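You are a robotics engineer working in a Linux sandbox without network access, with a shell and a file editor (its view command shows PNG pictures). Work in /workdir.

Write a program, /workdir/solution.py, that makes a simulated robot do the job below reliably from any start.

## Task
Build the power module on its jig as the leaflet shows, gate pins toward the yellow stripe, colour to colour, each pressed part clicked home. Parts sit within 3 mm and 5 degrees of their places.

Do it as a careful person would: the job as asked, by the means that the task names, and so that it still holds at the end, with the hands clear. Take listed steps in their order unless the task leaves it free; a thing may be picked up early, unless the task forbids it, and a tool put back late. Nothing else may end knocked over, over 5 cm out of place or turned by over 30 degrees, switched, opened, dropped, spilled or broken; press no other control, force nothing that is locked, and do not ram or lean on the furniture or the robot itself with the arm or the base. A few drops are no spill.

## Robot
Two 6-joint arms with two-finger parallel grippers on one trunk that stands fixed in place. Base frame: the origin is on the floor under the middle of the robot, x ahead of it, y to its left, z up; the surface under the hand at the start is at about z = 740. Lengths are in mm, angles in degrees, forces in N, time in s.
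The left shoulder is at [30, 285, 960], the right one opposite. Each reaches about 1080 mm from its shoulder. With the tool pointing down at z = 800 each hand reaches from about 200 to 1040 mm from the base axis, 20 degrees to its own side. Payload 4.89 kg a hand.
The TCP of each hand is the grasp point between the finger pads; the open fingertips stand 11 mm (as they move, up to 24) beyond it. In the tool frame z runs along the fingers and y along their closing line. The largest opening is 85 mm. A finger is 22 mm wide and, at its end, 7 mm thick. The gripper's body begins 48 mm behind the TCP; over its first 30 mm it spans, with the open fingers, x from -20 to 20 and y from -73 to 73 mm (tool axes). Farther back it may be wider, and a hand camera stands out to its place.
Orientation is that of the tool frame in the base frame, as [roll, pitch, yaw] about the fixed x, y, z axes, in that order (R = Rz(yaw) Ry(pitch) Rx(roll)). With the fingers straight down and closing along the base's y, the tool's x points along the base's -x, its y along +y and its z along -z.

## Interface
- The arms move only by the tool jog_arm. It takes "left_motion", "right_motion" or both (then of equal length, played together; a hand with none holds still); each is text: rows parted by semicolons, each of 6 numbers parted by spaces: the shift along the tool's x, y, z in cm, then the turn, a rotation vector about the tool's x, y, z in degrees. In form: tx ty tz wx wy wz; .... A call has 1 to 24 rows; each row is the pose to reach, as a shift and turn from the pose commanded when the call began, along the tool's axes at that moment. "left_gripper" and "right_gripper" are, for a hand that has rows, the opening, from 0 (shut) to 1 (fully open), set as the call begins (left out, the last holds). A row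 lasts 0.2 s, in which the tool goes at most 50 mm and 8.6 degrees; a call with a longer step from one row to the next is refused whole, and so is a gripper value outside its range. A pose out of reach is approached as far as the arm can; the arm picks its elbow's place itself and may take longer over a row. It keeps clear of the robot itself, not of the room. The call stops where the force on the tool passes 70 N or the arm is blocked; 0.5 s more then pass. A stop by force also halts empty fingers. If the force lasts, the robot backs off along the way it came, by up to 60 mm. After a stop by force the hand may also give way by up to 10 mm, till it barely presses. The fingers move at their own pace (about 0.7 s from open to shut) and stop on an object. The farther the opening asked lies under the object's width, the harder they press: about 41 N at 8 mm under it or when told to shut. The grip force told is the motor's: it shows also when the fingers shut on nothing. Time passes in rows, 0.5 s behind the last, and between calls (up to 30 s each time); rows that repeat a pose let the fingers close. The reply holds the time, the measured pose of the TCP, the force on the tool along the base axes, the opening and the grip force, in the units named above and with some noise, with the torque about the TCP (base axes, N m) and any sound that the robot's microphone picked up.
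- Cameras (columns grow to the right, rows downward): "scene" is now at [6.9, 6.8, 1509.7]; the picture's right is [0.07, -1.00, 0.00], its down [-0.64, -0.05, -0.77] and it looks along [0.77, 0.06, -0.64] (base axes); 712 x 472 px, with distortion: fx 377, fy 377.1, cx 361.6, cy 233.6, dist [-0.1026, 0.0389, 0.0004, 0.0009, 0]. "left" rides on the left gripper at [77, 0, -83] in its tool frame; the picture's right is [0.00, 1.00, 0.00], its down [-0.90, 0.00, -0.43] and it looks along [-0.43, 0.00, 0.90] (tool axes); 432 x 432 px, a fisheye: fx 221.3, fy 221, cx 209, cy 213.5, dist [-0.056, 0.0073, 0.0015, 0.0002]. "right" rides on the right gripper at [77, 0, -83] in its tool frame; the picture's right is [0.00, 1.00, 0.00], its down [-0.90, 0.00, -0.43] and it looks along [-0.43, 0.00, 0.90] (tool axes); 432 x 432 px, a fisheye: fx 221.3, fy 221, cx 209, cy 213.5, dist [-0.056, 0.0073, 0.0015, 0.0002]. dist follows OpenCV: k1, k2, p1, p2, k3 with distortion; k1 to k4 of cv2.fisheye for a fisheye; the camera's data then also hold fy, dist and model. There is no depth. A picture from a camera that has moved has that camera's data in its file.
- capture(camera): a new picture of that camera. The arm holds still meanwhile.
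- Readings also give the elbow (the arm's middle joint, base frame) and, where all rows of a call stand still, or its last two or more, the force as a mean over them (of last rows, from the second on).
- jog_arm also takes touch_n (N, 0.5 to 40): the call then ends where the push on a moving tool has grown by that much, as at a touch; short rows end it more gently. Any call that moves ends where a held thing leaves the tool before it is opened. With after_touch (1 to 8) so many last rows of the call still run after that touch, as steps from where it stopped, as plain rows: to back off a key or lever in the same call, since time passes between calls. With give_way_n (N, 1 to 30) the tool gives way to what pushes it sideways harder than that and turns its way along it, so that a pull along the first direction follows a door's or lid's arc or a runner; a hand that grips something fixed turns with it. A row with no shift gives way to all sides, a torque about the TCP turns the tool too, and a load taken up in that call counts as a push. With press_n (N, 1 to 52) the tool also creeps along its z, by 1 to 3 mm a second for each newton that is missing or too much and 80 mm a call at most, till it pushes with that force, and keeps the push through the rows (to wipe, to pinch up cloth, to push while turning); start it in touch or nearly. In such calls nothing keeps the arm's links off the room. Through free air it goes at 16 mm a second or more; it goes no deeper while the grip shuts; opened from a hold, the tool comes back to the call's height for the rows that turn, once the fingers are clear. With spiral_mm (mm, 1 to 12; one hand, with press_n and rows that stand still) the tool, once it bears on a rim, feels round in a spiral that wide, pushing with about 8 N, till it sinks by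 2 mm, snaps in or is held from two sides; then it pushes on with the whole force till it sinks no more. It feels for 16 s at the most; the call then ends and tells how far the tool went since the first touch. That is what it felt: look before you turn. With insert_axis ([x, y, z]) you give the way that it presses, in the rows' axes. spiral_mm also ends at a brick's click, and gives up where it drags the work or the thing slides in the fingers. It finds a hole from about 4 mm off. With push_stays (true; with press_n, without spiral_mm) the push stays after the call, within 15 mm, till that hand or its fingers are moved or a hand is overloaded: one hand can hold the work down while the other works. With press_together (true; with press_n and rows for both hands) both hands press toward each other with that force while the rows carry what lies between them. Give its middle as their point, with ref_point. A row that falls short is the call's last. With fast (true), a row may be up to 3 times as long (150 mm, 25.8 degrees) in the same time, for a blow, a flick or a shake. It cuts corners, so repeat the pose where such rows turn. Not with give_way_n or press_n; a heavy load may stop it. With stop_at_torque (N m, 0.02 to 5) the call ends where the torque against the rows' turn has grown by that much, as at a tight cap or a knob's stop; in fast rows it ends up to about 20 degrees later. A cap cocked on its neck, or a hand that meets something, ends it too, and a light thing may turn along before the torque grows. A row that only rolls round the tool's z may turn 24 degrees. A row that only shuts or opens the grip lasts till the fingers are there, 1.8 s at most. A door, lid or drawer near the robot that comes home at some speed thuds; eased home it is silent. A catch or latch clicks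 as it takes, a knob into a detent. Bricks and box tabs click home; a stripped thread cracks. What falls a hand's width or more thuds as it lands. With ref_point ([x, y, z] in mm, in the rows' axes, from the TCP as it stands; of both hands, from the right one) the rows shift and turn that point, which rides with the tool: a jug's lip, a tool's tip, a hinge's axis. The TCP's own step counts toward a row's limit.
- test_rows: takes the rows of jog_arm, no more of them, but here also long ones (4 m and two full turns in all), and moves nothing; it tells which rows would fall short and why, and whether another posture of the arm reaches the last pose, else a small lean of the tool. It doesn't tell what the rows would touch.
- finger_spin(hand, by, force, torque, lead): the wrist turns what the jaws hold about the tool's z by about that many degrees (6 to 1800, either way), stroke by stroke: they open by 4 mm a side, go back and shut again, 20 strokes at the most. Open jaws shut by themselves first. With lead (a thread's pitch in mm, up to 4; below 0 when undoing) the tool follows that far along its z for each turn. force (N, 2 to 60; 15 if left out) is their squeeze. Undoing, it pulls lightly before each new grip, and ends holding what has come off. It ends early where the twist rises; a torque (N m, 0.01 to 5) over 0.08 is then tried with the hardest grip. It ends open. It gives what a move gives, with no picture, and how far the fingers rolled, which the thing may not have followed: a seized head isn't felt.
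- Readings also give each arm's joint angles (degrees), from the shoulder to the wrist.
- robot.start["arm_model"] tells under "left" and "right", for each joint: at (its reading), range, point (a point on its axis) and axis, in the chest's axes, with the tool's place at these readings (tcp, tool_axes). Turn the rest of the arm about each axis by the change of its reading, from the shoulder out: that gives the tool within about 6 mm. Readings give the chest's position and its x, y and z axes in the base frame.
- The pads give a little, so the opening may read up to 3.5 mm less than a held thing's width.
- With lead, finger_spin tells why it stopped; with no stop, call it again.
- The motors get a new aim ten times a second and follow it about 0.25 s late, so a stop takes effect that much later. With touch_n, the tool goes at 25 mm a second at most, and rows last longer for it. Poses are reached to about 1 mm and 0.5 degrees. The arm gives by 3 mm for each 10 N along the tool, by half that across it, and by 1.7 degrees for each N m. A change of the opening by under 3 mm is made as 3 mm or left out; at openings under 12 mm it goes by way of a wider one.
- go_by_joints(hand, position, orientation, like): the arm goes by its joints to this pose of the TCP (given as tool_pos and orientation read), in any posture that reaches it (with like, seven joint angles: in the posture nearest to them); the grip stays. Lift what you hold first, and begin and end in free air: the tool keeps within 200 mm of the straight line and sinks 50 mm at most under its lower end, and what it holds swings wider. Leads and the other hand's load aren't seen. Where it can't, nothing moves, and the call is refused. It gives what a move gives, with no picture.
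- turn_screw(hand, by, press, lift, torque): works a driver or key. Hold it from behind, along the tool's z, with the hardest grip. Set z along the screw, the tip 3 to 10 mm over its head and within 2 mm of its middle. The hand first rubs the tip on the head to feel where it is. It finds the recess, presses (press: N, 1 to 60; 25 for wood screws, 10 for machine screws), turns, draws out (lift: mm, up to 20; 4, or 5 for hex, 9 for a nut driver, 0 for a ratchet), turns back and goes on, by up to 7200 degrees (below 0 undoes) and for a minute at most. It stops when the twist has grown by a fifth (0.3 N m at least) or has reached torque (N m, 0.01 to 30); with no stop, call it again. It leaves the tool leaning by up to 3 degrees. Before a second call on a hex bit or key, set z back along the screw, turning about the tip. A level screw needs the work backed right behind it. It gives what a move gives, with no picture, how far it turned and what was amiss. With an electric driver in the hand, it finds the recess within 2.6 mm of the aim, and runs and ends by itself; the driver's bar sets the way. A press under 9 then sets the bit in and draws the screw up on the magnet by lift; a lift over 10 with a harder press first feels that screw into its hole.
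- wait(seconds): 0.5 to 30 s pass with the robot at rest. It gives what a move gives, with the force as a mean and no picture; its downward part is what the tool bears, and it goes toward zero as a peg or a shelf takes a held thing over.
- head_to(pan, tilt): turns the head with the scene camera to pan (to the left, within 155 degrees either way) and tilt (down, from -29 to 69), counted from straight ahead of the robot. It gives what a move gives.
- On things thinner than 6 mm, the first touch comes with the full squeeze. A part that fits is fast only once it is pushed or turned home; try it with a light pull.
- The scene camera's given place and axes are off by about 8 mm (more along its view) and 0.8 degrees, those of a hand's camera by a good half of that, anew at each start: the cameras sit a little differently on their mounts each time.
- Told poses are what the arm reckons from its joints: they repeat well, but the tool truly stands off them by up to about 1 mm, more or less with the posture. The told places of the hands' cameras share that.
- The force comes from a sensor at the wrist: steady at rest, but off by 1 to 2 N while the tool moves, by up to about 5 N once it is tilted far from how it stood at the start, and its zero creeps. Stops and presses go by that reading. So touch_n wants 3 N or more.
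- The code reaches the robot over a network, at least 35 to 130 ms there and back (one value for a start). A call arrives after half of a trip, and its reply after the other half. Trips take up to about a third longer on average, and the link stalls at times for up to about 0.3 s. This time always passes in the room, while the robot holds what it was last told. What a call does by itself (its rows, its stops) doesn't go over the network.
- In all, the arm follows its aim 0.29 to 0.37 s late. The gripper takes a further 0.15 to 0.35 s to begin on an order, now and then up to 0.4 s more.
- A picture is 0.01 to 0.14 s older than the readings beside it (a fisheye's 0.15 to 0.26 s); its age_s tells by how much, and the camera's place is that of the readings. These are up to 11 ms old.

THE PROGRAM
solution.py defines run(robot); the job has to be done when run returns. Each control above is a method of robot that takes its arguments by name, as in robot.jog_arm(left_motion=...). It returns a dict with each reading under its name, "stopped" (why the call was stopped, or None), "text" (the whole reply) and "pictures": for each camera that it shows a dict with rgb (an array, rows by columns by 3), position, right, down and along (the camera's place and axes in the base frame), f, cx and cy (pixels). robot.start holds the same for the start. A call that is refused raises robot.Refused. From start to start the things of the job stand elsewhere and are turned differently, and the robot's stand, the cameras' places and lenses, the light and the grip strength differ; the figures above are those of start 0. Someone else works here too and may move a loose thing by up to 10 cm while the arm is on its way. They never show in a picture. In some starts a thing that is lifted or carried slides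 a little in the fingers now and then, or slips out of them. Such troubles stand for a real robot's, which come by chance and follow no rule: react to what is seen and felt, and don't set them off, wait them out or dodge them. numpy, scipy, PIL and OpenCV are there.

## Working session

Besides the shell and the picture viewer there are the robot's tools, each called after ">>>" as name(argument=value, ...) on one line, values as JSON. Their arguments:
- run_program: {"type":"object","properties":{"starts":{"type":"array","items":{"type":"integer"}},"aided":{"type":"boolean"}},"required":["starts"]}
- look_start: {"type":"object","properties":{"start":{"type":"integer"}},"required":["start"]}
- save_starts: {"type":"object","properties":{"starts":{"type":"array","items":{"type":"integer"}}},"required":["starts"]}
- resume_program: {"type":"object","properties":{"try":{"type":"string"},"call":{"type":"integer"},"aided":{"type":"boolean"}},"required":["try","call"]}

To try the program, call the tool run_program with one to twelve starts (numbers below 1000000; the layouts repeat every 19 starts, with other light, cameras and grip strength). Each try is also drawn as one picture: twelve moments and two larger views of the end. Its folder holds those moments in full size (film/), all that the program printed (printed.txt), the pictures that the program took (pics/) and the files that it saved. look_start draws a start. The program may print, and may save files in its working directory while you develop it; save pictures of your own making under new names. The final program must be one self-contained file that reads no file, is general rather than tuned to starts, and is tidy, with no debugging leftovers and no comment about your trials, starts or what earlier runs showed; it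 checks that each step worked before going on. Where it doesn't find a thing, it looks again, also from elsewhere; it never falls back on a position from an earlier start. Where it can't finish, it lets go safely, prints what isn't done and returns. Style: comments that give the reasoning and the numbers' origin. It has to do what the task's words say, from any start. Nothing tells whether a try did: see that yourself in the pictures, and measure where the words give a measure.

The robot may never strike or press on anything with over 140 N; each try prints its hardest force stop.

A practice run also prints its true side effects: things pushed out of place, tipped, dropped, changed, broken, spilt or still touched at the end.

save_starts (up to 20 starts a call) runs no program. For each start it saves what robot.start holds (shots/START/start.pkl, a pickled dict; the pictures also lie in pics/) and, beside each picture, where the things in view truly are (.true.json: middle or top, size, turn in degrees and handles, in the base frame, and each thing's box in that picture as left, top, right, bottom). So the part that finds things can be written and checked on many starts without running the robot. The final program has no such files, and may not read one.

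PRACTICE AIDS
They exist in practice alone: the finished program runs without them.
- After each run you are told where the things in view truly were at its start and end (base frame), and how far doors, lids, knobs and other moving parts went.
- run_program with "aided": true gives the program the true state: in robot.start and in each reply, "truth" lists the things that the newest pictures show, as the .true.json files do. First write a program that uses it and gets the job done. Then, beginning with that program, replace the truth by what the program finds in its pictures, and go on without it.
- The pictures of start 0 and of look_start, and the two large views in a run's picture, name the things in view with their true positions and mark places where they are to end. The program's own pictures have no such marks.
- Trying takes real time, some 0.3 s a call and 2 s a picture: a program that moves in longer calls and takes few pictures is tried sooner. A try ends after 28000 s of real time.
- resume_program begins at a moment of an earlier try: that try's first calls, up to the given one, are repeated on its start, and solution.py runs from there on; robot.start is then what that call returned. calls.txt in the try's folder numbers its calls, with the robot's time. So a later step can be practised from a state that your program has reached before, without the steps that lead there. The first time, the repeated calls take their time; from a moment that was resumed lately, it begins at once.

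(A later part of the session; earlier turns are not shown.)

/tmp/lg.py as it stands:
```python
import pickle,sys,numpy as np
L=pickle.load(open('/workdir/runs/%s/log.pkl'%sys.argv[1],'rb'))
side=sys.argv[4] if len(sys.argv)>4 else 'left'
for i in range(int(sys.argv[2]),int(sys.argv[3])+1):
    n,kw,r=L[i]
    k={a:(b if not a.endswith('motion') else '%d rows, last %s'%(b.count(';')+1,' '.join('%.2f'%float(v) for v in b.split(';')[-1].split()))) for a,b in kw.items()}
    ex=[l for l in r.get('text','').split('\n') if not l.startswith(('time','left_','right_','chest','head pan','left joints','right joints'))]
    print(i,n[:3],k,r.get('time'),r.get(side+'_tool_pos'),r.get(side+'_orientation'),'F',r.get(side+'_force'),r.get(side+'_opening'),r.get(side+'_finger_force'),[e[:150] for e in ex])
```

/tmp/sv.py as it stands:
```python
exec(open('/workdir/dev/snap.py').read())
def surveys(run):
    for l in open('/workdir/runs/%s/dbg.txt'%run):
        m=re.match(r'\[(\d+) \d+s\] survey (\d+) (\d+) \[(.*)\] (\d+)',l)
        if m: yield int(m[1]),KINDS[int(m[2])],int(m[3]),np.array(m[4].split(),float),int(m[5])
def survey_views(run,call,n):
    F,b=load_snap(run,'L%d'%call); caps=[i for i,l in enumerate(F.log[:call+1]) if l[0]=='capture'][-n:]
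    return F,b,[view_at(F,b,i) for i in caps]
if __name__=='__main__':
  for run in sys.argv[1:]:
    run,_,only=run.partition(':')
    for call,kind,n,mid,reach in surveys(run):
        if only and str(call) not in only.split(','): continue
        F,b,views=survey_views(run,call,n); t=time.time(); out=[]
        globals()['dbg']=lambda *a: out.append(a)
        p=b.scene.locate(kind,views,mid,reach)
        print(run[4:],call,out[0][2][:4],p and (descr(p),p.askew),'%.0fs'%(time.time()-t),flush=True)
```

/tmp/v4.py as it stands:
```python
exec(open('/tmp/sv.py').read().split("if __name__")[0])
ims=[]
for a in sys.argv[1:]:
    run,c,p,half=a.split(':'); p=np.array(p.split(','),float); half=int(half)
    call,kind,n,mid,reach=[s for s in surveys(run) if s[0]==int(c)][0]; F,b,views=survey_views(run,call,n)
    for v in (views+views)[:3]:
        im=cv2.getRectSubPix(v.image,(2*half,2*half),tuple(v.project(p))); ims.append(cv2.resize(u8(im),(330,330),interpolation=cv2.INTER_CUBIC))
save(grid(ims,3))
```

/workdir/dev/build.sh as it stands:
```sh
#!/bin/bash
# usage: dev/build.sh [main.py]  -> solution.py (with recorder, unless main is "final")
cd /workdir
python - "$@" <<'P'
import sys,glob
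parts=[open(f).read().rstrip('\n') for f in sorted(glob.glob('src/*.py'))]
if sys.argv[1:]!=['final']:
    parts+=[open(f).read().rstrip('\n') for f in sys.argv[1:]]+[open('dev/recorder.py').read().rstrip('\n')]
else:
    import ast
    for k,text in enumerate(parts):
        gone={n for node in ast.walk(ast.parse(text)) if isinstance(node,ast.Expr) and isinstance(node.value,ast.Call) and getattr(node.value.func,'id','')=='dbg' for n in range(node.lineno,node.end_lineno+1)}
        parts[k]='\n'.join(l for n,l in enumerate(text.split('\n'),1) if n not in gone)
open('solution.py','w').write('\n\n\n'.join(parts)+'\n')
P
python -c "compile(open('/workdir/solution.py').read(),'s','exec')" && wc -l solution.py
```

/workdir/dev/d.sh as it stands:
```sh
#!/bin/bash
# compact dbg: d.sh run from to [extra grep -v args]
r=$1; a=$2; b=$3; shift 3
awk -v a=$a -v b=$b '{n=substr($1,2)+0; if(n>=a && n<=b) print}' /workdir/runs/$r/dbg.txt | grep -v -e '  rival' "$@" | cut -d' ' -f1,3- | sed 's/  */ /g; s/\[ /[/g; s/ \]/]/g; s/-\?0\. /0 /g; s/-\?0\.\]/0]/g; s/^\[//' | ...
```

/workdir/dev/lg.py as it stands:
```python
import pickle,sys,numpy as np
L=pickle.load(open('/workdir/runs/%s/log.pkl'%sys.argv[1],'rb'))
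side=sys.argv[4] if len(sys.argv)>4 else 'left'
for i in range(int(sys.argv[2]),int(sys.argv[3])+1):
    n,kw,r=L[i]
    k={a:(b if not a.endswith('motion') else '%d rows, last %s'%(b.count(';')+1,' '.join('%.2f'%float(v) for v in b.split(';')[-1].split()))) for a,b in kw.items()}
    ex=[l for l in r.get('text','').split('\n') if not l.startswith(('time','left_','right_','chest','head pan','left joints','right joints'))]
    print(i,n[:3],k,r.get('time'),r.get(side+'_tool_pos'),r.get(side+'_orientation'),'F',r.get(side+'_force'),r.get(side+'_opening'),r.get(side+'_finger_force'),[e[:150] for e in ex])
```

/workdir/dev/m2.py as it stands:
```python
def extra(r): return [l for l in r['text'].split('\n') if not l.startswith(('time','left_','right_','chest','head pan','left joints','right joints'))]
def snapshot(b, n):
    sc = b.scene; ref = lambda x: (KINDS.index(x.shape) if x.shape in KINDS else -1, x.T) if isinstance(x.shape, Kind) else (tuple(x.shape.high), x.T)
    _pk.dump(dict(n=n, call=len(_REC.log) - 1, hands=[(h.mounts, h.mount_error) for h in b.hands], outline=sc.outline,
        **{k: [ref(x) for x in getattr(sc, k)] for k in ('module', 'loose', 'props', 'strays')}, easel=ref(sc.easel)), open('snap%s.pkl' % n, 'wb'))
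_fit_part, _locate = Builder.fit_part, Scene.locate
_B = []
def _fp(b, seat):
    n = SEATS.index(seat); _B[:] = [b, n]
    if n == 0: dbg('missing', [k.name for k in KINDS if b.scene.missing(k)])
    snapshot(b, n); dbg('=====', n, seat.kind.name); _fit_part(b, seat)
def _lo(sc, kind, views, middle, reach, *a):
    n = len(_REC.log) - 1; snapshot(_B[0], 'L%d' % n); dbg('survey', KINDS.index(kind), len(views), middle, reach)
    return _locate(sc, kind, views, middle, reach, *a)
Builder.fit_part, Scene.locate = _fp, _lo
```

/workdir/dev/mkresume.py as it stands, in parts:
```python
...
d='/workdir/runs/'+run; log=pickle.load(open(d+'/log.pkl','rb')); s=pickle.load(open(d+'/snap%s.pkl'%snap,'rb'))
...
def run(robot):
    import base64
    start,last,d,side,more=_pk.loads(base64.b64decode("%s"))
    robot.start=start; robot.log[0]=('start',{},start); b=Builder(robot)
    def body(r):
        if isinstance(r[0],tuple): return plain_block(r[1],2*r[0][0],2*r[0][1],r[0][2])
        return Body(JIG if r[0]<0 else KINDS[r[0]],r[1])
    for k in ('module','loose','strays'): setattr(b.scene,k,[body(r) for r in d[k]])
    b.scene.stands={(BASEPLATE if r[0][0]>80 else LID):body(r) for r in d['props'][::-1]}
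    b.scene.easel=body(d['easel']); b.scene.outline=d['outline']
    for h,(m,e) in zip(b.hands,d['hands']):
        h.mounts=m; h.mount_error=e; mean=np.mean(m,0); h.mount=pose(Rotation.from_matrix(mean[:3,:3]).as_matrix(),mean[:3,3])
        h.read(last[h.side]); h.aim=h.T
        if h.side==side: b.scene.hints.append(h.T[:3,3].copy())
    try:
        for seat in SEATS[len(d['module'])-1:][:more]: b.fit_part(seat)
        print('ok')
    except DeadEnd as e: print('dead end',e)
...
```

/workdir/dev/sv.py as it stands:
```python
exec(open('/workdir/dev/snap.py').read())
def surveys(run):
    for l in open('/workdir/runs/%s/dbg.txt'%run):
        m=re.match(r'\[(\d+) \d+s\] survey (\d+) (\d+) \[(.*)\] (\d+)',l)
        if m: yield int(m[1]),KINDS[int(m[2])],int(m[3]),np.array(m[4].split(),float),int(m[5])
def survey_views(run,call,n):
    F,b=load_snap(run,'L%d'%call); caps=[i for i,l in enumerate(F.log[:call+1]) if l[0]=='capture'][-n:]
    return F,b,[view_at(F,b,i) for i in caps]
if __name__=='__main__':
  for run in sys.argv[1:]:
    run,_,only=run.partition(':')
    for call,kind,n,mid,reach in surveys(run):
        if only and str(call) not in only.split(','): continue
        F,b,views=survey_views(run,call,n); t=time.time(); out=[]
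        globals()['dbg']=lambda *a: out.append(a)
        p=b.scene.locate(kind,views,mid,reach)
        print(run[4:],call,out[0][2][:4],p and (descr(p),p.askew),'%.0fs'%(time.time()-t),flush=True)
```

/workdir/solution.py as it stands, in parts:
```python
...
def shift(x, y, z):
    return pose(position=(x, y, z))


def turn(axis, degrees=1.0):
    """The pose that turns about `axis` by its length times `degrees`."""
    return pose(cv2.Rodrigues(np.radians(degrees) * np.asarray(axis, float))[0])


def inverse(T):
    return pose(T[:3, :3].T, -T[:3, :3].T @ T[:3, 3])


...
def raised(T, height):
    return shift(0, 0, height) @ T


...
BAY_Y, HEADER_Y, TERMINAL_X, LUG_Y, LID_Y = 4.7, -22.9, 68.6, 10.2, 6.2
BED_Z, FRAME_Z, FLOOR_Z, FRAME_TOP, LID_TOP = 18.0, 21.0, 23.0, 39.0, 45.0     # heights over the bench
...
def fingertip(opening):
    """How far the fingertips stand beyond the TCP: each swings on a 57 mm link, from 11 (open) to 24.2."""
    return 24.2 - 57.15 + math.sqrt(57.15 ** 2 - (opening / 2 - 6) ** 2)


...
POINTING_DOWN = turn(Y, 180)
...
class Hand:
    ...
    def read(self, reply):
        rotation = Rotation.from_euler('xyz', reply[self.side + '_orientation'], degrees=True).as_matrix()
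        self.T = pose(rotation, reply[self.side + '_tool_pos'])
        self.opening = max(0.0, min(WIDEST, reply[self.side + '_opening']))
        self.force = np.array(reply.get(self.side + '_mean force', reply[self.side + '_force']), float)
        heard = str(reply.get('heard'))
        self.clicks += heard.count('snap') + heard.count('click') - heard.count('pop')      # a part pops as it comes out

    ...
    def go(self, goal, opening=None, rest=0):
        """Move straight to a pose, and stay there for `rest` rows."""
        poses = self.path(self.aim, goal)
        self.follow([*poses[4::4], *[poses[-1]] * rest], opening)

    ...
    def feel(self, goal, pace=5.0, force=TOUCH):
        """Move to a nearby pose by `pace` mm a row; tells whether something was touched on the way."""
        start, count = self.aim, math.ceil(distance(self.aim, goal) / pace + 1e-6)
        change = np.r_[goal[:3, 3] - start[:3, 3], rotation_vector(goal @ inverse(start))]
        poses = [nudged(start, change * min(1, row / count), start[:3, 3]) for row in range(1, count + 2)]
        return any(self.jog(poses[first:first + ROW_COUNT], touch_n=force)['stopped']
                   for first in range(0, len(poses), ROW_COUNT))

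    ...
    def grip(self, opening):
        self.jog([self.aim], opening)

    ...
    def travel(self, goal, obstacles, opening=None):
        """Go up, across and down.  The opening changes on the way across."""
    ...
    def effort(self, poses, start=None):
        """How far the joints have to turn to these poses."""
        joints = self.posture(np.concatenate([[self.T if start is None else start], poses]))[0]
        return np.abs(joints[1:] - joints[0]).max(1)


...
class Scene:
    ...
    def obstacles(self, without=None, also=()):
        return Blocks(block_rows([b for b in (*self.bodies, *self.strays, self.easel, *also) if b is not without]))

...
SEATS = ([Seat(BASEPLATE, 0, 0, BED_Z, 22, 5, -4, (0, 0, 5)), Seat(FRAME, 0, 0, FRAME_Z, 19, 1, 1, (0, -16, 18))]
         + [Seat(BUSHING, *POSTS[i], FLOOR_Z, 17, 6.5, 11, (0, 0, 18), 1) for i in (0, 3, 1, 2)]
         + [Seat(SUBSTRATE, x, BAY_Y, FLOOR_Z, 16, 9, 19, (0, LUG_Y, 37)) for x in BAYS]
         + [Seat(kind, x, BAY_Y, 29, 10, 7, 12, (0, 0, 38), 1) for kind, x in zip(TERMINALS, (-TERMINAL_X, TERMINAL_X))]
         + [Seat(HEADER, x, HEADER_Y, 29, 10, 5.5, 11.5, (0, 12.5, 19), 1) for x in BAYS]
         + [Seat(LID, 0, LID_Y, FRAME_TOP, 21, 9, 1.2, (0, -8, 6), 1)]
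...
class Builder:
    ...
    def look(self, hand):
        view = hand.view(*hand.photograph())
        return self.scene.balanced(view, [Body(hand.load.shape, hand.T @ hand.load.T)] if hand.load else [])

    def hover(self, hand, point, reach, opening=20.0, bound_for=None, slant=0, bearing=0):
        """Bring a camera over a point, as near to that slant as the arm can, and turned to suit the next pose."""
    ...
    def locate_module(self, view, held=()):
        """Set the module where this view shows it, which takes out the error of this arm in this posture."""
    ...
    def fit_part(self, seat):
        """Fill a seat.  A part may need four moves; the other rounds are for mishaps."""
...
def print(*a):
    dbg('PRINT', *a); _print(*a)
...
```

```bash
cd /workdir; dev/d.sh 029_start44 15 100 -e found -e '  dropped' -e stray; python3 dev/mkresume.py 026_start45 318 L326; dev/d.sh 026_start45 312 326 -e found -e '  dropped' -e stray; python3 /tmp/lg.py 026_start45 315 319 | cut -c1-200
```

```text
15 survey 1 3 [828.28 104.54 775.03] 30
15 located baseplate [0.83 0.83 0.83 0.83 0.83 0.83] [828.23 104.67 775.28] [0 0.63 0.77]
15 -> 0.83 True [828.23 104.67 775.28] -89.78
15 plan baseplate stops 1 right w 5.0 lean 8.56 17.51 to [761.77 -473.02 761.3] merit 1.83 23
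20 at grasp [-0.47 0.01 -0.11] [-0.26 0.11 0.04]
26 set down 6.02 [0.3 -0.4 -1.3]
29 plan baseplate stops 0 right w 52.0 lean 0.0 0.0 to [819.61 100.18 758.] merit 0.49 2
32 plan baseplate stops 0 right w 52.0 lean 0.0 0.0 to [819.61 100.18 758.] merit 0.49 2
35 hover fit True [1.46] 1.92 [776.9 -478.59 742.5]
37 at grasp [-0.03 0.34 0.29] [-0.2 0.1 -0.25]
40 PRINT the baseplate slipped out of the fingers
49 survey 1 3 [807.15 -7.84 789.77] 110
49 located baseplate [1.34 1.34 1.34 1.34 1.34 1.34] [792.65 -21.86 755.11] [0.03 0.19 0.98]
49 -> 1.34 True [792.65 -21.86 755.11] -25.72
55 survey 1 3 [792.65 -21.86 755.11] 30
55 located baseplate [1.34 1.34 1.34 1.34 1.34 1.34] [792.97 -21.81 754.91] [0.03 0.19 0.98]
55 -> 1.34 True [792.97 -21.81 754.91] -25.73
55 plan baseplate stops 1 right w 52.0 lean 18.63 13.19 to [760 -472. 740] merit 0.14 19
60 at grasp [-0.01 0.08 0.6] [-0.24 0.18 0.02]
66 set down 3.99 [0.1 0.5 -3.1]
68 plan baseplate stops 0 right w 52.0 lean 0.0 0.0 to [819.61 100.18 758.] merit 0.49 2
70 plan baseplate stops 0 right w 52.0 lean 0.0 0.0 to [819.61 100.18 758.] merit 0.49 2
72 hover fit True [1.46] 1.92 [760.5 -472.12 742.5]
74 at grasp [0.15 -0.28 -0.01] [0.1 0.1 -0.23]
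79 in hand 0.97 [-0.06 0.08 0.56] [0.23 -0.33 -0.15]
79 module 0.98 [-0.1 -0.31 0] -0.15
81 feel [0.15 0.02 -0.56] F [1.6 2.2 -2.5] o 52.1
87 press 6 True 0.15 [-0.76 -0.06 5.39] lean 3 4.36 clicks 0
88 PRINT ok
88 cpu 44.23
2204 solution.py
313 at grasp [0.68 0.12 0.14] [0.1 -0.1 0.2]
317 INJECT over [88. 16. 58.]
317 PRINT dropped bushing on purpose
326 survey 10 3 [836.36 -38.44 798.05] 110
326 located bushing [1.24 1.23 1.23 1.13 1.13 1.13] [814.73 3.17 769.9] [0 1. 0]
326 -> 1.24 True [814.73 3.17 769.9] 91.65
315 jog {'right_motion': '2 rows, last 0.03 0.00 -4.68 0.04 -0.04 0.09'} 668.5 [519.9, 620.1, 959.0] [-179.8, -0.1, 179.8] F [0.8, 0.3, 0.3] 19.9 0.0 []
316 jog {'right_motion': '5 rows, last -16.08 10.36 -0.15 -0.08 0.01 -3.61'} 670.2 [520.2, 619.7, 959.2] [-179.8, 0.0, 179.8] F [0.6, 0.0, -0.1] 19.9 0.0 []
317 jog {'right_motion': '3 rows, last -6.65 3.73 -0.07 -0.09 -0.07 -1.51', 'right_gripper': 0.26705882352941174} 671.6 [519.9, 620.0, 959.1] [-179.9, -0.1, 179.8] F [0.5, 0.2, -0.2] 19.9 0.1 []
318 jog {'right_motion': '1 rows, last -0.00 -0.00 -0.57 -0.00 -0.00 -0.00'} 672.6 [519.9, 620.0, 959.1] [-179.8, -0.1, 179.8] F [0.5, 0.2, -0.2] 19.9 0.0 []
319 jog {'right_motion': '5 rows, last -7.86 -0.09 -8.58 -0.06 0.04 -0.18', 'right_gripper': 0.23529411764705882} 674.4 [520.1, 619.8, 959.1] [-179.9, -0.1, 179.8] F [0.8, 0.5, 0.1] 19.9 0.1 []
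```

>>> resume_program(try="026_start45", call=318)

```text
start 45: the program ran to its end; ended at 1542 s after 250 calls; force stops 0; side effects: none; picture: runs/030_start45/film.png
truly, at the start (base frame, mm): module baseplate middle [943.0, 335.0, 754.0], turned -92.0 degrees; case frame middle [780.0, 362.0, 749.0], turned 81.0 degrees; die substrate middle [647.0, 469.0, 758.0], turned -175.0 degrees; die substrate middle [941.0, 180.0, 758.0], turned -65.0 degrees; die substrate middle [915.0, 75.0, 758.0], turned -5.0 degrees; corner bushing middle [752.0, 185.0, 747.0], turned 68.0 degrees; corner bushing middle [946.0, 19.0, 747.0], turned -102.0 degrees; corner bushing middle [699.0, -18.0, 747.0], turned 111.0 degrees; corner bushing middle [675.0, -229.0, 747.0], turned 35.0 degrees; gate pin header middle [856.0, -277.0, 743.0], turned 56.0 degrees; gate pin header middle [703.0, 103.0, 743.0], turned 129.0 degrees; gate pin header middle [851.0, -122.0, 743.0], turned -73.0 degrees; red supply terminal middle [694.0, -100.0, 759.0], turned -117.0 degrees; blue supply terminal middle [851.0, -199.0, 759.0], turned -126.0 degrees; module lid middle [957.0, -199.0, 755.0], turned -121.0 degrees; orange lug cover middle [894.0, -64.0, 745.0], turned -25.0 degrees
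truly, at the end (base frame, mm): module baseplate middle [820.0, 50.0, 760.0], turned 90.0 degrees; case frame middle [820.0, 50.0, 770.0], turned -90.0 degrees; die substrate middle [647.0, 469.0, 758.0], turned -175.0 degrees; die substrate middle [941.0, 180.0, 758.0], turned -65.0 degrees; die substrate middle [915.0, 75.0, 758.0], turned -5.0 degrees; corner bushing middle [818.0, 8.0, 770.0], turned 85.0 degrees; corner bushing middle [836.0, 138.0, 772.0], turned 145.0 degrees; corner bushing middle [804.0, 138.0, 772.0], turned 155.0 degrees; corner bushing middle [804.0, -38.0, 772.0], turned 103.0 degrees; gate pin header middle [856.0, -277.0, 743.0], turned 56.0 degrees; gate pin header middle [703.0, 103.0, 743.0], turned 129.0 degrees; gate pin header middle [851.0, -122.0, 743.0], turned -73.0 degrees; red supply terminal middle [694.0, -100.0, 759.0], turned -117.0 degrees; blue supply terminal middle [851.0, -199.0, 759.0], turned -126.0 degrees; module lid middle [957.0, -199.0, 755.0], turned -121.0 degrees; orange lug cover middle [894.0, -64.0, 745.0], turned -25.0 degrees
the bushing has to be pushed into the open first
the bushing has to be pushed into the open first
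the bushing has to be pushed into the open first
the bushing has to be pushed into the open first
the bushing has to be pushed into the open first
the fingers did not get hold of the bushing as they should
the fingers did not get hold of the bushing as they should
the fingers did not get hold of the bushing as they should
the fingers did not get hold of the bushing as they should
the fingers did not get hold of the bushing as they should
the fingers did not get hold of the bushing as they should
the fingers did not get hold of the bushing as they should
the fingers did not get hold of the bushing as they should
the fingers did not get hold of the bushing as they should
the fingers did not get hold of the bushing as they should
the fingers did not get hold of the bushing as they should
dead end the bushing could not be fitted
```

```bash
cd /workdir; dev/d.sh 030_start45 15 135 -e found -e '  dropped' -e stray -e survey -e located; python3 /tmp/lg.py 030_start45 17 22 right | cut -c1-260; python3 /tmp/v4.py 030_start45:15:815,5,770:50 $(grep survey runs/030_start45/dbg.txt | tail -1 | sed 's/\[\([0-9]*\) .*/030_start45:\1:818,8,770:50/')
```

```text
15 -> 1.18 True [814.84 3.38 769.9] 91.3
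15 plan push left [814.84 3.38 769.9] [11.59 3.11 0] 0.0
19 PRINT the bushing has to be pushed into the open first
26 -> 1.18 True [814.28 2.83 769.9] 94.49
26 plan push left [814.28 2.83 769.9] [10.39 6. 0] 0.0
31 PRINT the bushing has to be pushed into the open first
38 -> 1.13 True [814.73 2.89 769.9] 95.03
38 plan push left [814.73 2.89 769.9] [11.59 3.11 0] 0.0
42 PRINT the bushing has to be pushed into the open first
49 -> 1.14 True [816.36 3. 769.9] 94.66
49 plan push left [816.36 3. 769.9] [10.39 6. 0] 0.0
54 PRINT the bushing has to be pushed into the open first
61 -> 1.15 True [816.67 3.82 769.9] 86.01
61 plan push left [816.67 3.82 769.9] [5.66 5.66 0] 0.0
65 PRINT the bushing has to be pushed into the open first
72 -> 1.1 True [817.58 8.24 769.9] 84.87
72 plan bushing stops 2 right w 13.8 lean 0.0 0.0 to [707.79 -20.5 746.9] merit 4.01 168
78 at grasp [0.14 -0.12 -4.48] [0.2 -0.3 -0.13]
78 opening 19.7 13.8
80 PRINT the fingers did not get hold of the bushing as they should
89 -> 1.23 True [817.81 8.21 769.9] 85.83
89 plan bushing stops 2 right w 13.8 lean 0.0 0.0 to [707.79 -20.5 746.9] merit 2.03 168
95 at grasp [0.58 -0.06 -4.4] [0.1 0 -0.17]
95 opening 19.7 13.8
97 PRINT the fingers did not get hold of the bushing as they should
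106 -> 1.2 True [817.59 8.27 769.9] 85.23
106 plan bushing stops 2 right w 13.8 lean 0.0 0.0 to [707.79 -20.5 746.9] merit 0.01 168
112 at grasp [-0.21 -0.53 -4.48] [0 -0.1 0.03]
112 opening 19.7 13.8
114 PRINT the fingers did not get hold of the bushing as they should
123 -> 1.18 True [817.49 8.16 769.9] 85.99
123 plan bushing stops 2 right w 13.8 lean 0.0 0.0 to [707.79 -20.5 746.9] merit -1.96 168
129 at grasp [0.32 -0.14 -4.14] [0.1 -0.1 -0.11]
129 opening 19.7 13.8
131 PRINT the fingers did not get hold of the bushing as they should
17 jog {'touch_n': 3.5, 'left_motion': '2 rows, last -0.02 -0.01 0.28 -0.03 -0.00 -0.07'} 741.3 [520.8, -620.3, 959.6] [-180.0, 0.0, -179.9] F [0.8, 0.6, 0.2] 19.7 0.0 []
18 jog {'touch_n': 3.5, 'left_motion': '10 rows, last -0.02 -0.02 1.20 -0.03 0.00 0.07'} 744.0 [520.7, -620.3, 959.6] [-180.0, 0.0, -179.9] F [0.7, 0.7, 0.2] 19.7 0.0 []
19 jog {'touch_n': 7.0, 'left_motion': '4 rows, last 0.00 1.20 0.03 -0.03 0.00 0.07'} 745.6 [520.7, -620.3, 959.6] [-180.0, 0.0, -179.9] F [0.5, 1.2, 0.3] 19.7 0.0 []
20 jog {'left_motion': '1 rows, last -0.00 -0.00 -3.08 0.00 0.00 0.00'} 746.6 [520.7, -620.3, 959.6] [-180.0, 0.0, -179.9] F [0.3, 1.2, 0.3] 19.7 0.1 []
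21 jog {'left_motion': '6 rows, last -3.15 2.87 -4.70 15.35 -23.38 0.12', 'left_gripper': 0.23529411764705882} 748.6 [520.9, -620.1, 959.6] [-180.0, 0.0, -179.9] F [0.2, 0.8, 0.4] 19.7 0.1 []
22 cap {'camera': 'left'} None None None F None None None ['taken']
```

View /tmp/a.png

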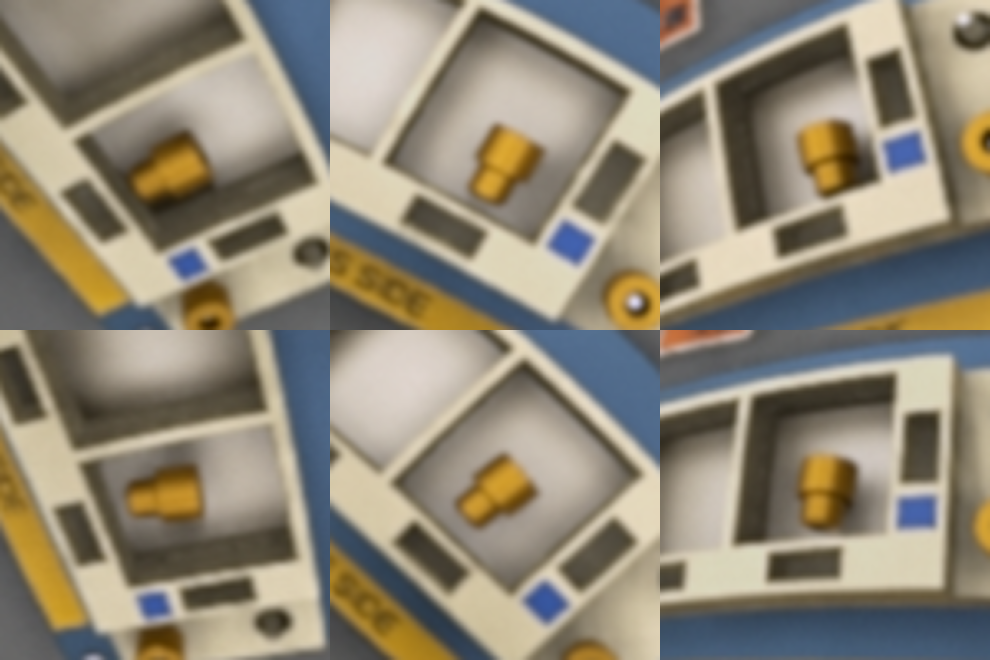

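```bash
cd /workdir; python3 /tmp/lg.py 030_start45 17 19 left | cut -c1-260;python3 /tmp/lg.py 030_start45 63 65 left | cut -c1-260; python3 /tmp/lg.py 030_start45 74 79 right | cut -c1-300;  python3 /tmp/lg.py 030_start45 95 95 right | cut -c1-300; python3 /tmp/lg.py 030_start45 112 112 right | cut -c1-300; python3 /tmp/lg.py 030_start45 129 129 right | cut -c1-300; ls runs/030_start45/pics | head -4
```

```text
17 jog {'touch_n': 3.5, 'left_motion': '2 rows, last -0.02 -0.01 0.28 -0.03 -0.00 -0.07'} 741.3 [819.1, 5.0, 811.2] [-179.9, 0.0, 105.2] F [0.2, 0.3, 0.3] 0.0 29.0 []
18 jog {'touch_n': 3.5, 'left_motion': '10 rows, last -0.02 -0.02 1.20 -0.03 0.00 0.07'} 744.0 [818.8, 4.3, 800.2] [-179.9, 0.0, 105.2] F [0.8, 0.3, 2.8] 0.0 29.5 []
19 jog {'touch_n': 7.0, 'left_motion': '4 rows, last 0.00 1.20 0.03 -0.03 0.00 0.07'} 745.6 [830.1, 7.9, 799.2] [-179.9, 0.0, 105.2] F [0.6, 0.5, 0.5] 0.0 30.0 []
63 jog {'touch_n': 3.5, 'left_motion': '2 rows, last -0.01 -0.01 0.29 -0.03 -0.07 0.00'} 926.7 [819.3, 6.0, 811.0] [-180.0, -0.2, 135.0] F [0.8, 0.4, 0.6] 0.0 29.8 []
64 jog {'touch_n': 3.5, 'left_motion': '9 rows, last 0.01 0.02 1.19 -0.00 -0.07 -0.00'} 929.4 [819.4, 6.6, 800.6] [-180.0, -0.1, 135.0] F [0.7, 0.6, 0.5] 0.0 29.7 ["stopped in row 9 (left hand): the force on the tool changed by as much as was asked; the comman
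65 jog {'press_n': 4, 'left_motion': '16 rows, last 0.00 0.80 0.00 0.00 0.00 0.00'} 933.4 [825.5, 12.2, 801.8] [-180.0, -0.1, 135.0] F [-0.2, 0.4, 3.5] 0.0 30.0 []
74 jog {'left_motion': '3 rows, last 1.09 2.47 -0.52 0.87 -0.68 -7.18'} 968.7 [520.8, -620.1, 959.6] [-180.0, 0.0, -179.9] F [0.4, 0.6, 0.4] 19.7 0.1 []
75 jog {'right_motion': '24 rows, last -30.27 62.77 13.97 -0.00 -0.00 -174.84', 'right_gripper': np.float64(0.2211764705882353)} 974.3 [822.2, 7.9, 819.5] [179.8, -0.2, -4.9] F [0.5, -0.2, 0.2] 19.7 0.2 []
76 jog {'right_motion': '1 rows, last 0.01 0.00 -0.02 0.07 -0.07 0.08', 'right_gripper': np.float64(0.2211764705882353)} 975.3 [822.3, 7.8, 819.5] [179.8, -0.3, -5.0] F [0.6, -0.3, 0.3] 19.7 0.1 []
77 jog {'touch_n': 3.5, 'right_motion': '4 rows, last 0.01 -0.00 1.48 0.07 -0.10 0.04'} 976.8 [822.8, 8.1, 805.2] [-179.8, 0.3, -5.0] F [0.9, 0.7, 0.7] 19.7 0.1 []
78 jog {'touch_n': 3.5, 'right_motion': '6 rows, last -0.01 0.01 1.20 -0.07 0.10 0.04'} 978.5 [822.7, 7.9, 797.6] [-179.8, 0.3, -5.0] F [0.3, 0.9, 1.4] 19.7 0.1 ["stopped in row 6 (right hand): the force on the tool changed by as much as was asked; the commanded pose now lies on the row's line, as f
79 jog {'right_motion': '1 rows, last 0.00 0.00 0.00 0.00 0.00 0.00', 'right_gripper': np.float64(0.2211764705882353)} 979.5 [822.7, 7.9, 797.6] [-179.8, 0.3, -5.0] F [0.3, 0.6, 0.6] 19.7 0.1 []
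95 jog {'touch_n': 3.5, 'right_motion': '6 rows, last -0.01 -0.01 1.19 -0.07 0.00 0.06'} 1033.1 [822.9, 7.9, 797.6] [-179.9, 0.0, -4.0] F [0.7, 0.9, 1.4] 19.7 0.1 ["stopped in row 5 (right hand): the force on the tool changed by as much as was asked; the commanded pose now lies on the row's line, as
112 jog {'touch_n': 3.5, 'right_motion': '6 rows, last 0.02 0.01 1.21 0.03 0.03 -0.01'} 1089.5 [822.4, 8.4, 797.6] [-180.0, 0.1, -4.8] F [0.9, 0.2, 1.7] 19.7 0.1 ["stopped in row 6 (right hand): the force on the tool changed by as much as was asked; the commanded pose now lies on the row's line, as 
129 jog {'touch_n': 3.5, 'right_motion': '6 rows, last 0.01 0.01 1.19 -0.03 0.03 0.04'} 1144.5 [821.8, 8.0, 797.4] [-179.9, 0.1, -3.9] F [1.6, 0.1, 1.0] 19.7 0.0 ["stopped in row 6 (right hand): the force on the tool changed by as much as was asked; the commanded pose now lies on the row's line, as 
365_right.json
365_right.png
367_right.json
367_right.png
```

```bash
cd /workdir; python3 dev/mkresume.py 026_start45 318 L326; python3 - <<'E'
s=open('/workdir/solution.py').read()
s=s.replace("""        for seat in SEATS[len(d['module'])-1:][:more]: b.fit_part(seat)
""","""        h=b.hands[1]; J=b.scene.module[0].T
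        b.hover(h,b.scene.module[0].middle,200); b.locate_module(b.look(h)); J=b.scene.module[0].T
        G=[J@shift(0,BAY_Y,FRAME_TOP+24.2)@turn(Z,a)@POINTING_DOWN for a in (90,270)]; G=G[h.effort(np.array(G)).argmin()]
        h.travel(raised(G,15),b.scene.obstacles())
        for o in (32,26,24,22.5,21,19.5,18,16.5,15,13.5,12,9,6):
            h.go(raised(G,8),40,rest=3); h.grip(o); t=h.feel(raised(G,-20),1.0)
            print(o,h.opening,t,(inverse(J@shift(0,BAY_Y,FRAME_TOP))@h.T@shift(0,0,fingertip(h.opening)))[:3,3].round(1),h.force)
            h.go(raised(G,8))
""")
open('/workdir/solution.py','w').write(s)
E
```

```text
2204 solution.py
```

>>> resume_program(try="026_start45", call=318)

```text
start 45: the program ran to its end; ended at 791 s after 58 calls; force stops 0; side effects: none; picture: runs/031_start45/film.png
truly, at the start (base frame, mm): module baseplate middle [943.0, 335.0, 754.0], turned -92.0 degrees; case frame middle [780.0, 362.0, 749.0], turned 81.0 degrees; die substrate middle [647.0, 469.0, 758.0], turned -175.0 degrees; die substrate middle [941.0, 180.0, 758.0], turned -65.0 degrees; die substrate middle [915.0, 75.0, 758.0], turned -5.0 degrees; corner bushing middle [752.0, 185.0, 747.0], turned 68.0 degrees; corner bushing middle [946.0, 19.0, 747.0], turned -102.0 degrees; corner bushing middle [699.0, -18.0, 747.0], turned 111.0 degrees; corner bushing middle [675.0, -229.0, 747.0], turned 35.0 degrees; gate pin header middle [856.0, -277.0, 743.0], turned 56.0 degrees; gate pin header middle [703.0, 103.0, 743.0], turned 129.0 degrees; gate pin header middle [851.0, -122.0, 743.0], turned -73.0 degrees; red supply terminal middle [694.0, -100.0, 759.0], turned -117.0 degrees; blue supply terminal middle [851.0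, -199.0, 759.0], turned -126.0 degrees; module lid middle [957.0, -199.0, 755.0], turned -121.0 degrees; orange lug cover middle [894.0, -64.0, 745.0], turned -25.0 degrees
truly, at the end (base frame, mm): module baseplate middle [820.0, 50.0, 760.0], turned 90.0 degrees; case frame middle [821.0, 50.0, 770.0], turned -90.0 degrees; die substrate middle [647.0, 469.0, 758.0], turned -175.0 degrees; die substrate middle [941.0, 180.0, 758.0], turned -65.0 degrees; die substrate middle [915.0, 75.0, 758.0], turned -5.0 degrees; corner bushing middle [815.0, 3.0, 770.0], turned 91.0 degrees; corner bushing middle [836.0, 138.0, 772.0], turned 145.0 degrees; corner bushing middle [804.0, 138.0, 772.0], turned 155.0 degrees; corner bushing middle [805.0, -38.0, 772.0], turned 103.0 degrees; gate pin header middle [856.0, -277.0, 743.0], turned 56.0 degrees; gate pin header middle [703.0, 103.0, 743.0], turned 129.0 degrees; gate pin header middle [851.0, -122.0, 743.0], turned -73.0 degrees; red supply terminal middle [694.0, -100.0, 759.0], turned -117.0 degrees; blue supply terminal middle [851.0, -199.0, 759.0], turned -126.0 degrees; module lid middle [957.0, -199.0, 755.0], turned -121.0 degrees; orange lug cover middle [894.0, -64.0, 745.0], turned -25.0 degrees
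32 32.4 True [ 0.2 -0.5  0.2] [0.3 0.7 1.7]
26 26.4 True [-0.3  0.3 -0.3] [0.3 0.9 1.6]
24 23.5 True [-0.1 -0.3 -5.3] [0.7 0.4 1.6]
22.5 22.3 True [ 0.6 -0.2 -5.5] [0.4 0.4 1.3]
21 20.4 True [-0.4  0.3 -5.5] [0.1 0.7 1.6]
19.5 19.7 True [ 0.2 -0.3 -5.6] [0.3 0.9 1.5]
18 17.5 True [-0.3  0.3 -5.6] [0. 1. 1.]
16.5 16.8 True [-0.1  0.1 -5.4] [0.2 0.9 1.4]
15 14.4 True [ 0.1 -0.2 -7.8] [0.1 0.9 0.7]
13.5 13.2 True [ 0.1 -0.4 -8.9] [0.7 1.  0.7]
12 11.5 True [  0.    0.4 -15.6] [0.3 1.1 1.8]
9 9.6 True [  0.2  -0.4 -15.7] [0.7 0.7 1.4]
6 5.3 True [  0.    0.5 -15.7] [0.2 0.4 1.3]
ok
```

```bash
cd /workdir; grep -n "breadth, thick" -A2 /tmp/src_026/d_room.py; grep -n "def pushes" -B18 -A22 /tmp/src_026/h_plan.py; grep -n "def push" -A12 /tmp/src_026/i_job.py; cat dev/planreg.py dev/fp.sh
```

```text
47:    for breadth, thickness, back, front, spare in ((11, 7.3, tip - 38, tip, 0), (11, 12, tip - 38, tip - 11, 1),
48-                                                   (17, 30, -48, tip - 38, 2)):
49-        for side in (-1, 1):
214-
215-    def push(self):
216-        """A move that slides the part out into the open, or nearer, where no grasp can take it as it lies."""
217-        part, own, slides = self.part, Blocks(block_rows([self.part])), []
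218-        for heading in range(0, 360, 15):
219-            steps = np.outer(np.arange(4, 61, 4), apply(turn(Z, heading), X))
220-            axes = np.tile(own.axes, (len(steps), 1, 1, 1))
221-            gap = gaps(own.middles + steps[:, None] + 2 * Z, axes, own.halves, own.radii, self.obstacles)
222-            ends = [end for end in part.middle + steps[np.minimum.accumulate(gap) > 0][1::3]
223-                    if self.scene.inside(end) > min(40, self.scene.inside(part.middle))
224-                    and end[0] < max(900, part.middle[0])]
225-            slides += [(self.elbow_room(end) - max(0, end[0] - 850) / 3, end - part.middle) for end in ends]
226-        for _, step in sorted(slides, key=lambda slide: -slide[0]):
227-            moves = [move for hand in self.hands for move in self.pushes(hand, step, own)]
228-            if moves:
229-                return max(moves, key=lambda move: move.merit)
230-        return None
231-
232:    def pushes(self, hand, step, own):
233-        """The ways for a hand to put its shut fingertips 2.5 mm behind the part, low down, and push it by `step`."""
234-        part, way = self.part, unit(step)
235-        tip = np.array([(x, y, fingertip(0)) for x in (-11, 11) for y in (-7.3, 7.3)])
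236-        backs = np.arange(0, self.kind.radius + 30, 1.5)
237-        ledges = self.scene.ledges(np.r_[(part.middle - (self.kind.radius + 3) * way)[:2], BENCH_Z + part.top], 9)
238-        heights = [part.base + 1.5] + [ledge + 1.1 for ledge in ledges if part.base + 2 < ledge < part.top - 1.8]
239-        heading = math.degrees(math.atan2(way[1], way[0]))
240-        for (lean, bearing), yaw in itertools.product([(0, 0), *itertools.product((15, 30), (0, -35, 35))], ANY_TURN):
241-            T = hand.toward_shoulder(part.middle, lean, bearing) @ turn(Z, heading + yaw) @ POINTING_DOWN
242-            corners = apply(T, tip)
243-            for height in heights:
244-                low = shift(*part.middle[:2] - corners.mean(0)[:2], BENCH_Z + height - corners[:, 2].min()) @ T
245-                starts = np.array([shift(*-back * way) @ low for back in backs])
246-                for start in starts[hand.room(starts, own, (0,))[0] > 2.5][:1]:
247-                    way_through = np.array([shift(*share * step) @ start for share in np.linspace(0, 1, 6)])
248-                    merit = self.comfort(hand, way_through, (0,)).min() - lean / 40 - (height - part.base) / 20
249-                    if np.isfinite(merit):
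250-                        yield Move(hand, None, 0, inverse(part.T) @ start, shift(*step) @ part.T, merit)
251-
252-    def elbow_room(self, point):
253-        """The distance from a point to the nearest thing that is not below it, up to 60 mm."""
254-        outside = np.einsum('fij,fj->fi', self.obstacles.axes, self.obstacles.outside(point))
205:    def push(self, part, move):
206-        """Slide a part along with the shut fingertips.  It may turn or fall over, so it is measured anew."""
207-        hand, start = move.hand, part.T @ move.grasp
208-        self.use(hand)
209-        hand.travel(self.above(hand, start, 0), self.scene.obstacles(), 0)
210-        if not hand.approach(raised(start, 12), start, 2.5):
211-            hand.feel(move.target @ move.grasp, force=2 * TOUCH)
212-            part.T = shift(*(hand.T - start)[:2, 3], 0) @ part.T
213-        self.doubt(part, 'the %s has to be pushed into the open first')
214-
215-    def set_down(self, move, target):
216-        hand, scene = move.hand, self.scene
217-        goal = target @ inverse(hand.load.T)
import sys
exec(open('/workdir/dev/snap.py').read().replace("open('/workdir/dev/lib.py').read()","open('/workdir/dev/lib.py').read().replace('/workdir/src',sys.argv[1])"))
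for run in sorted(os.path.basename(d) for d in glob.glob('/workdir/runs/025*')):
    for n in range(19):
        F,b=load_snap(run,n); parts=[x for x in b.scene.loose if x.shape is SEATS[n].kind]
        if not parts: continue
        try: p,m=b.plan(parts,SEATS[n]); G=p.T@m.grasp; print(run[9:],n,m.hand.side,m.grip and m.grip.width,m.final,G[:3,3].round(0)+0,G[:3,2].round(1)+0,m.target[:3,3].round(-1)+0,'%.1f'%m.merit,flush=True)
        except Setback: print(run,n,'NONE')
cd /workdir; export OMP_NUM_THREADS=1 OPENBLAS_NUM_THREADS=1
for k in 0 1; do timeout 560 python3 dev/fallplan.py $k $( [ "$1" ] && grep -v grasp /tmp/$1$k.txt | cut -d' ' -f2) > /tmp/$2$k.txt 2>&1 & done; wait
cat /tmp/$2[01].txt | awk '{print $3}' | sed 's/[0-9]*$//' | sort | uniq -c; cat /tmp/$2[01].txt | grep -v grasp | sort -k4,4 | sed 's/  */ /g' | cut -c1-90
```

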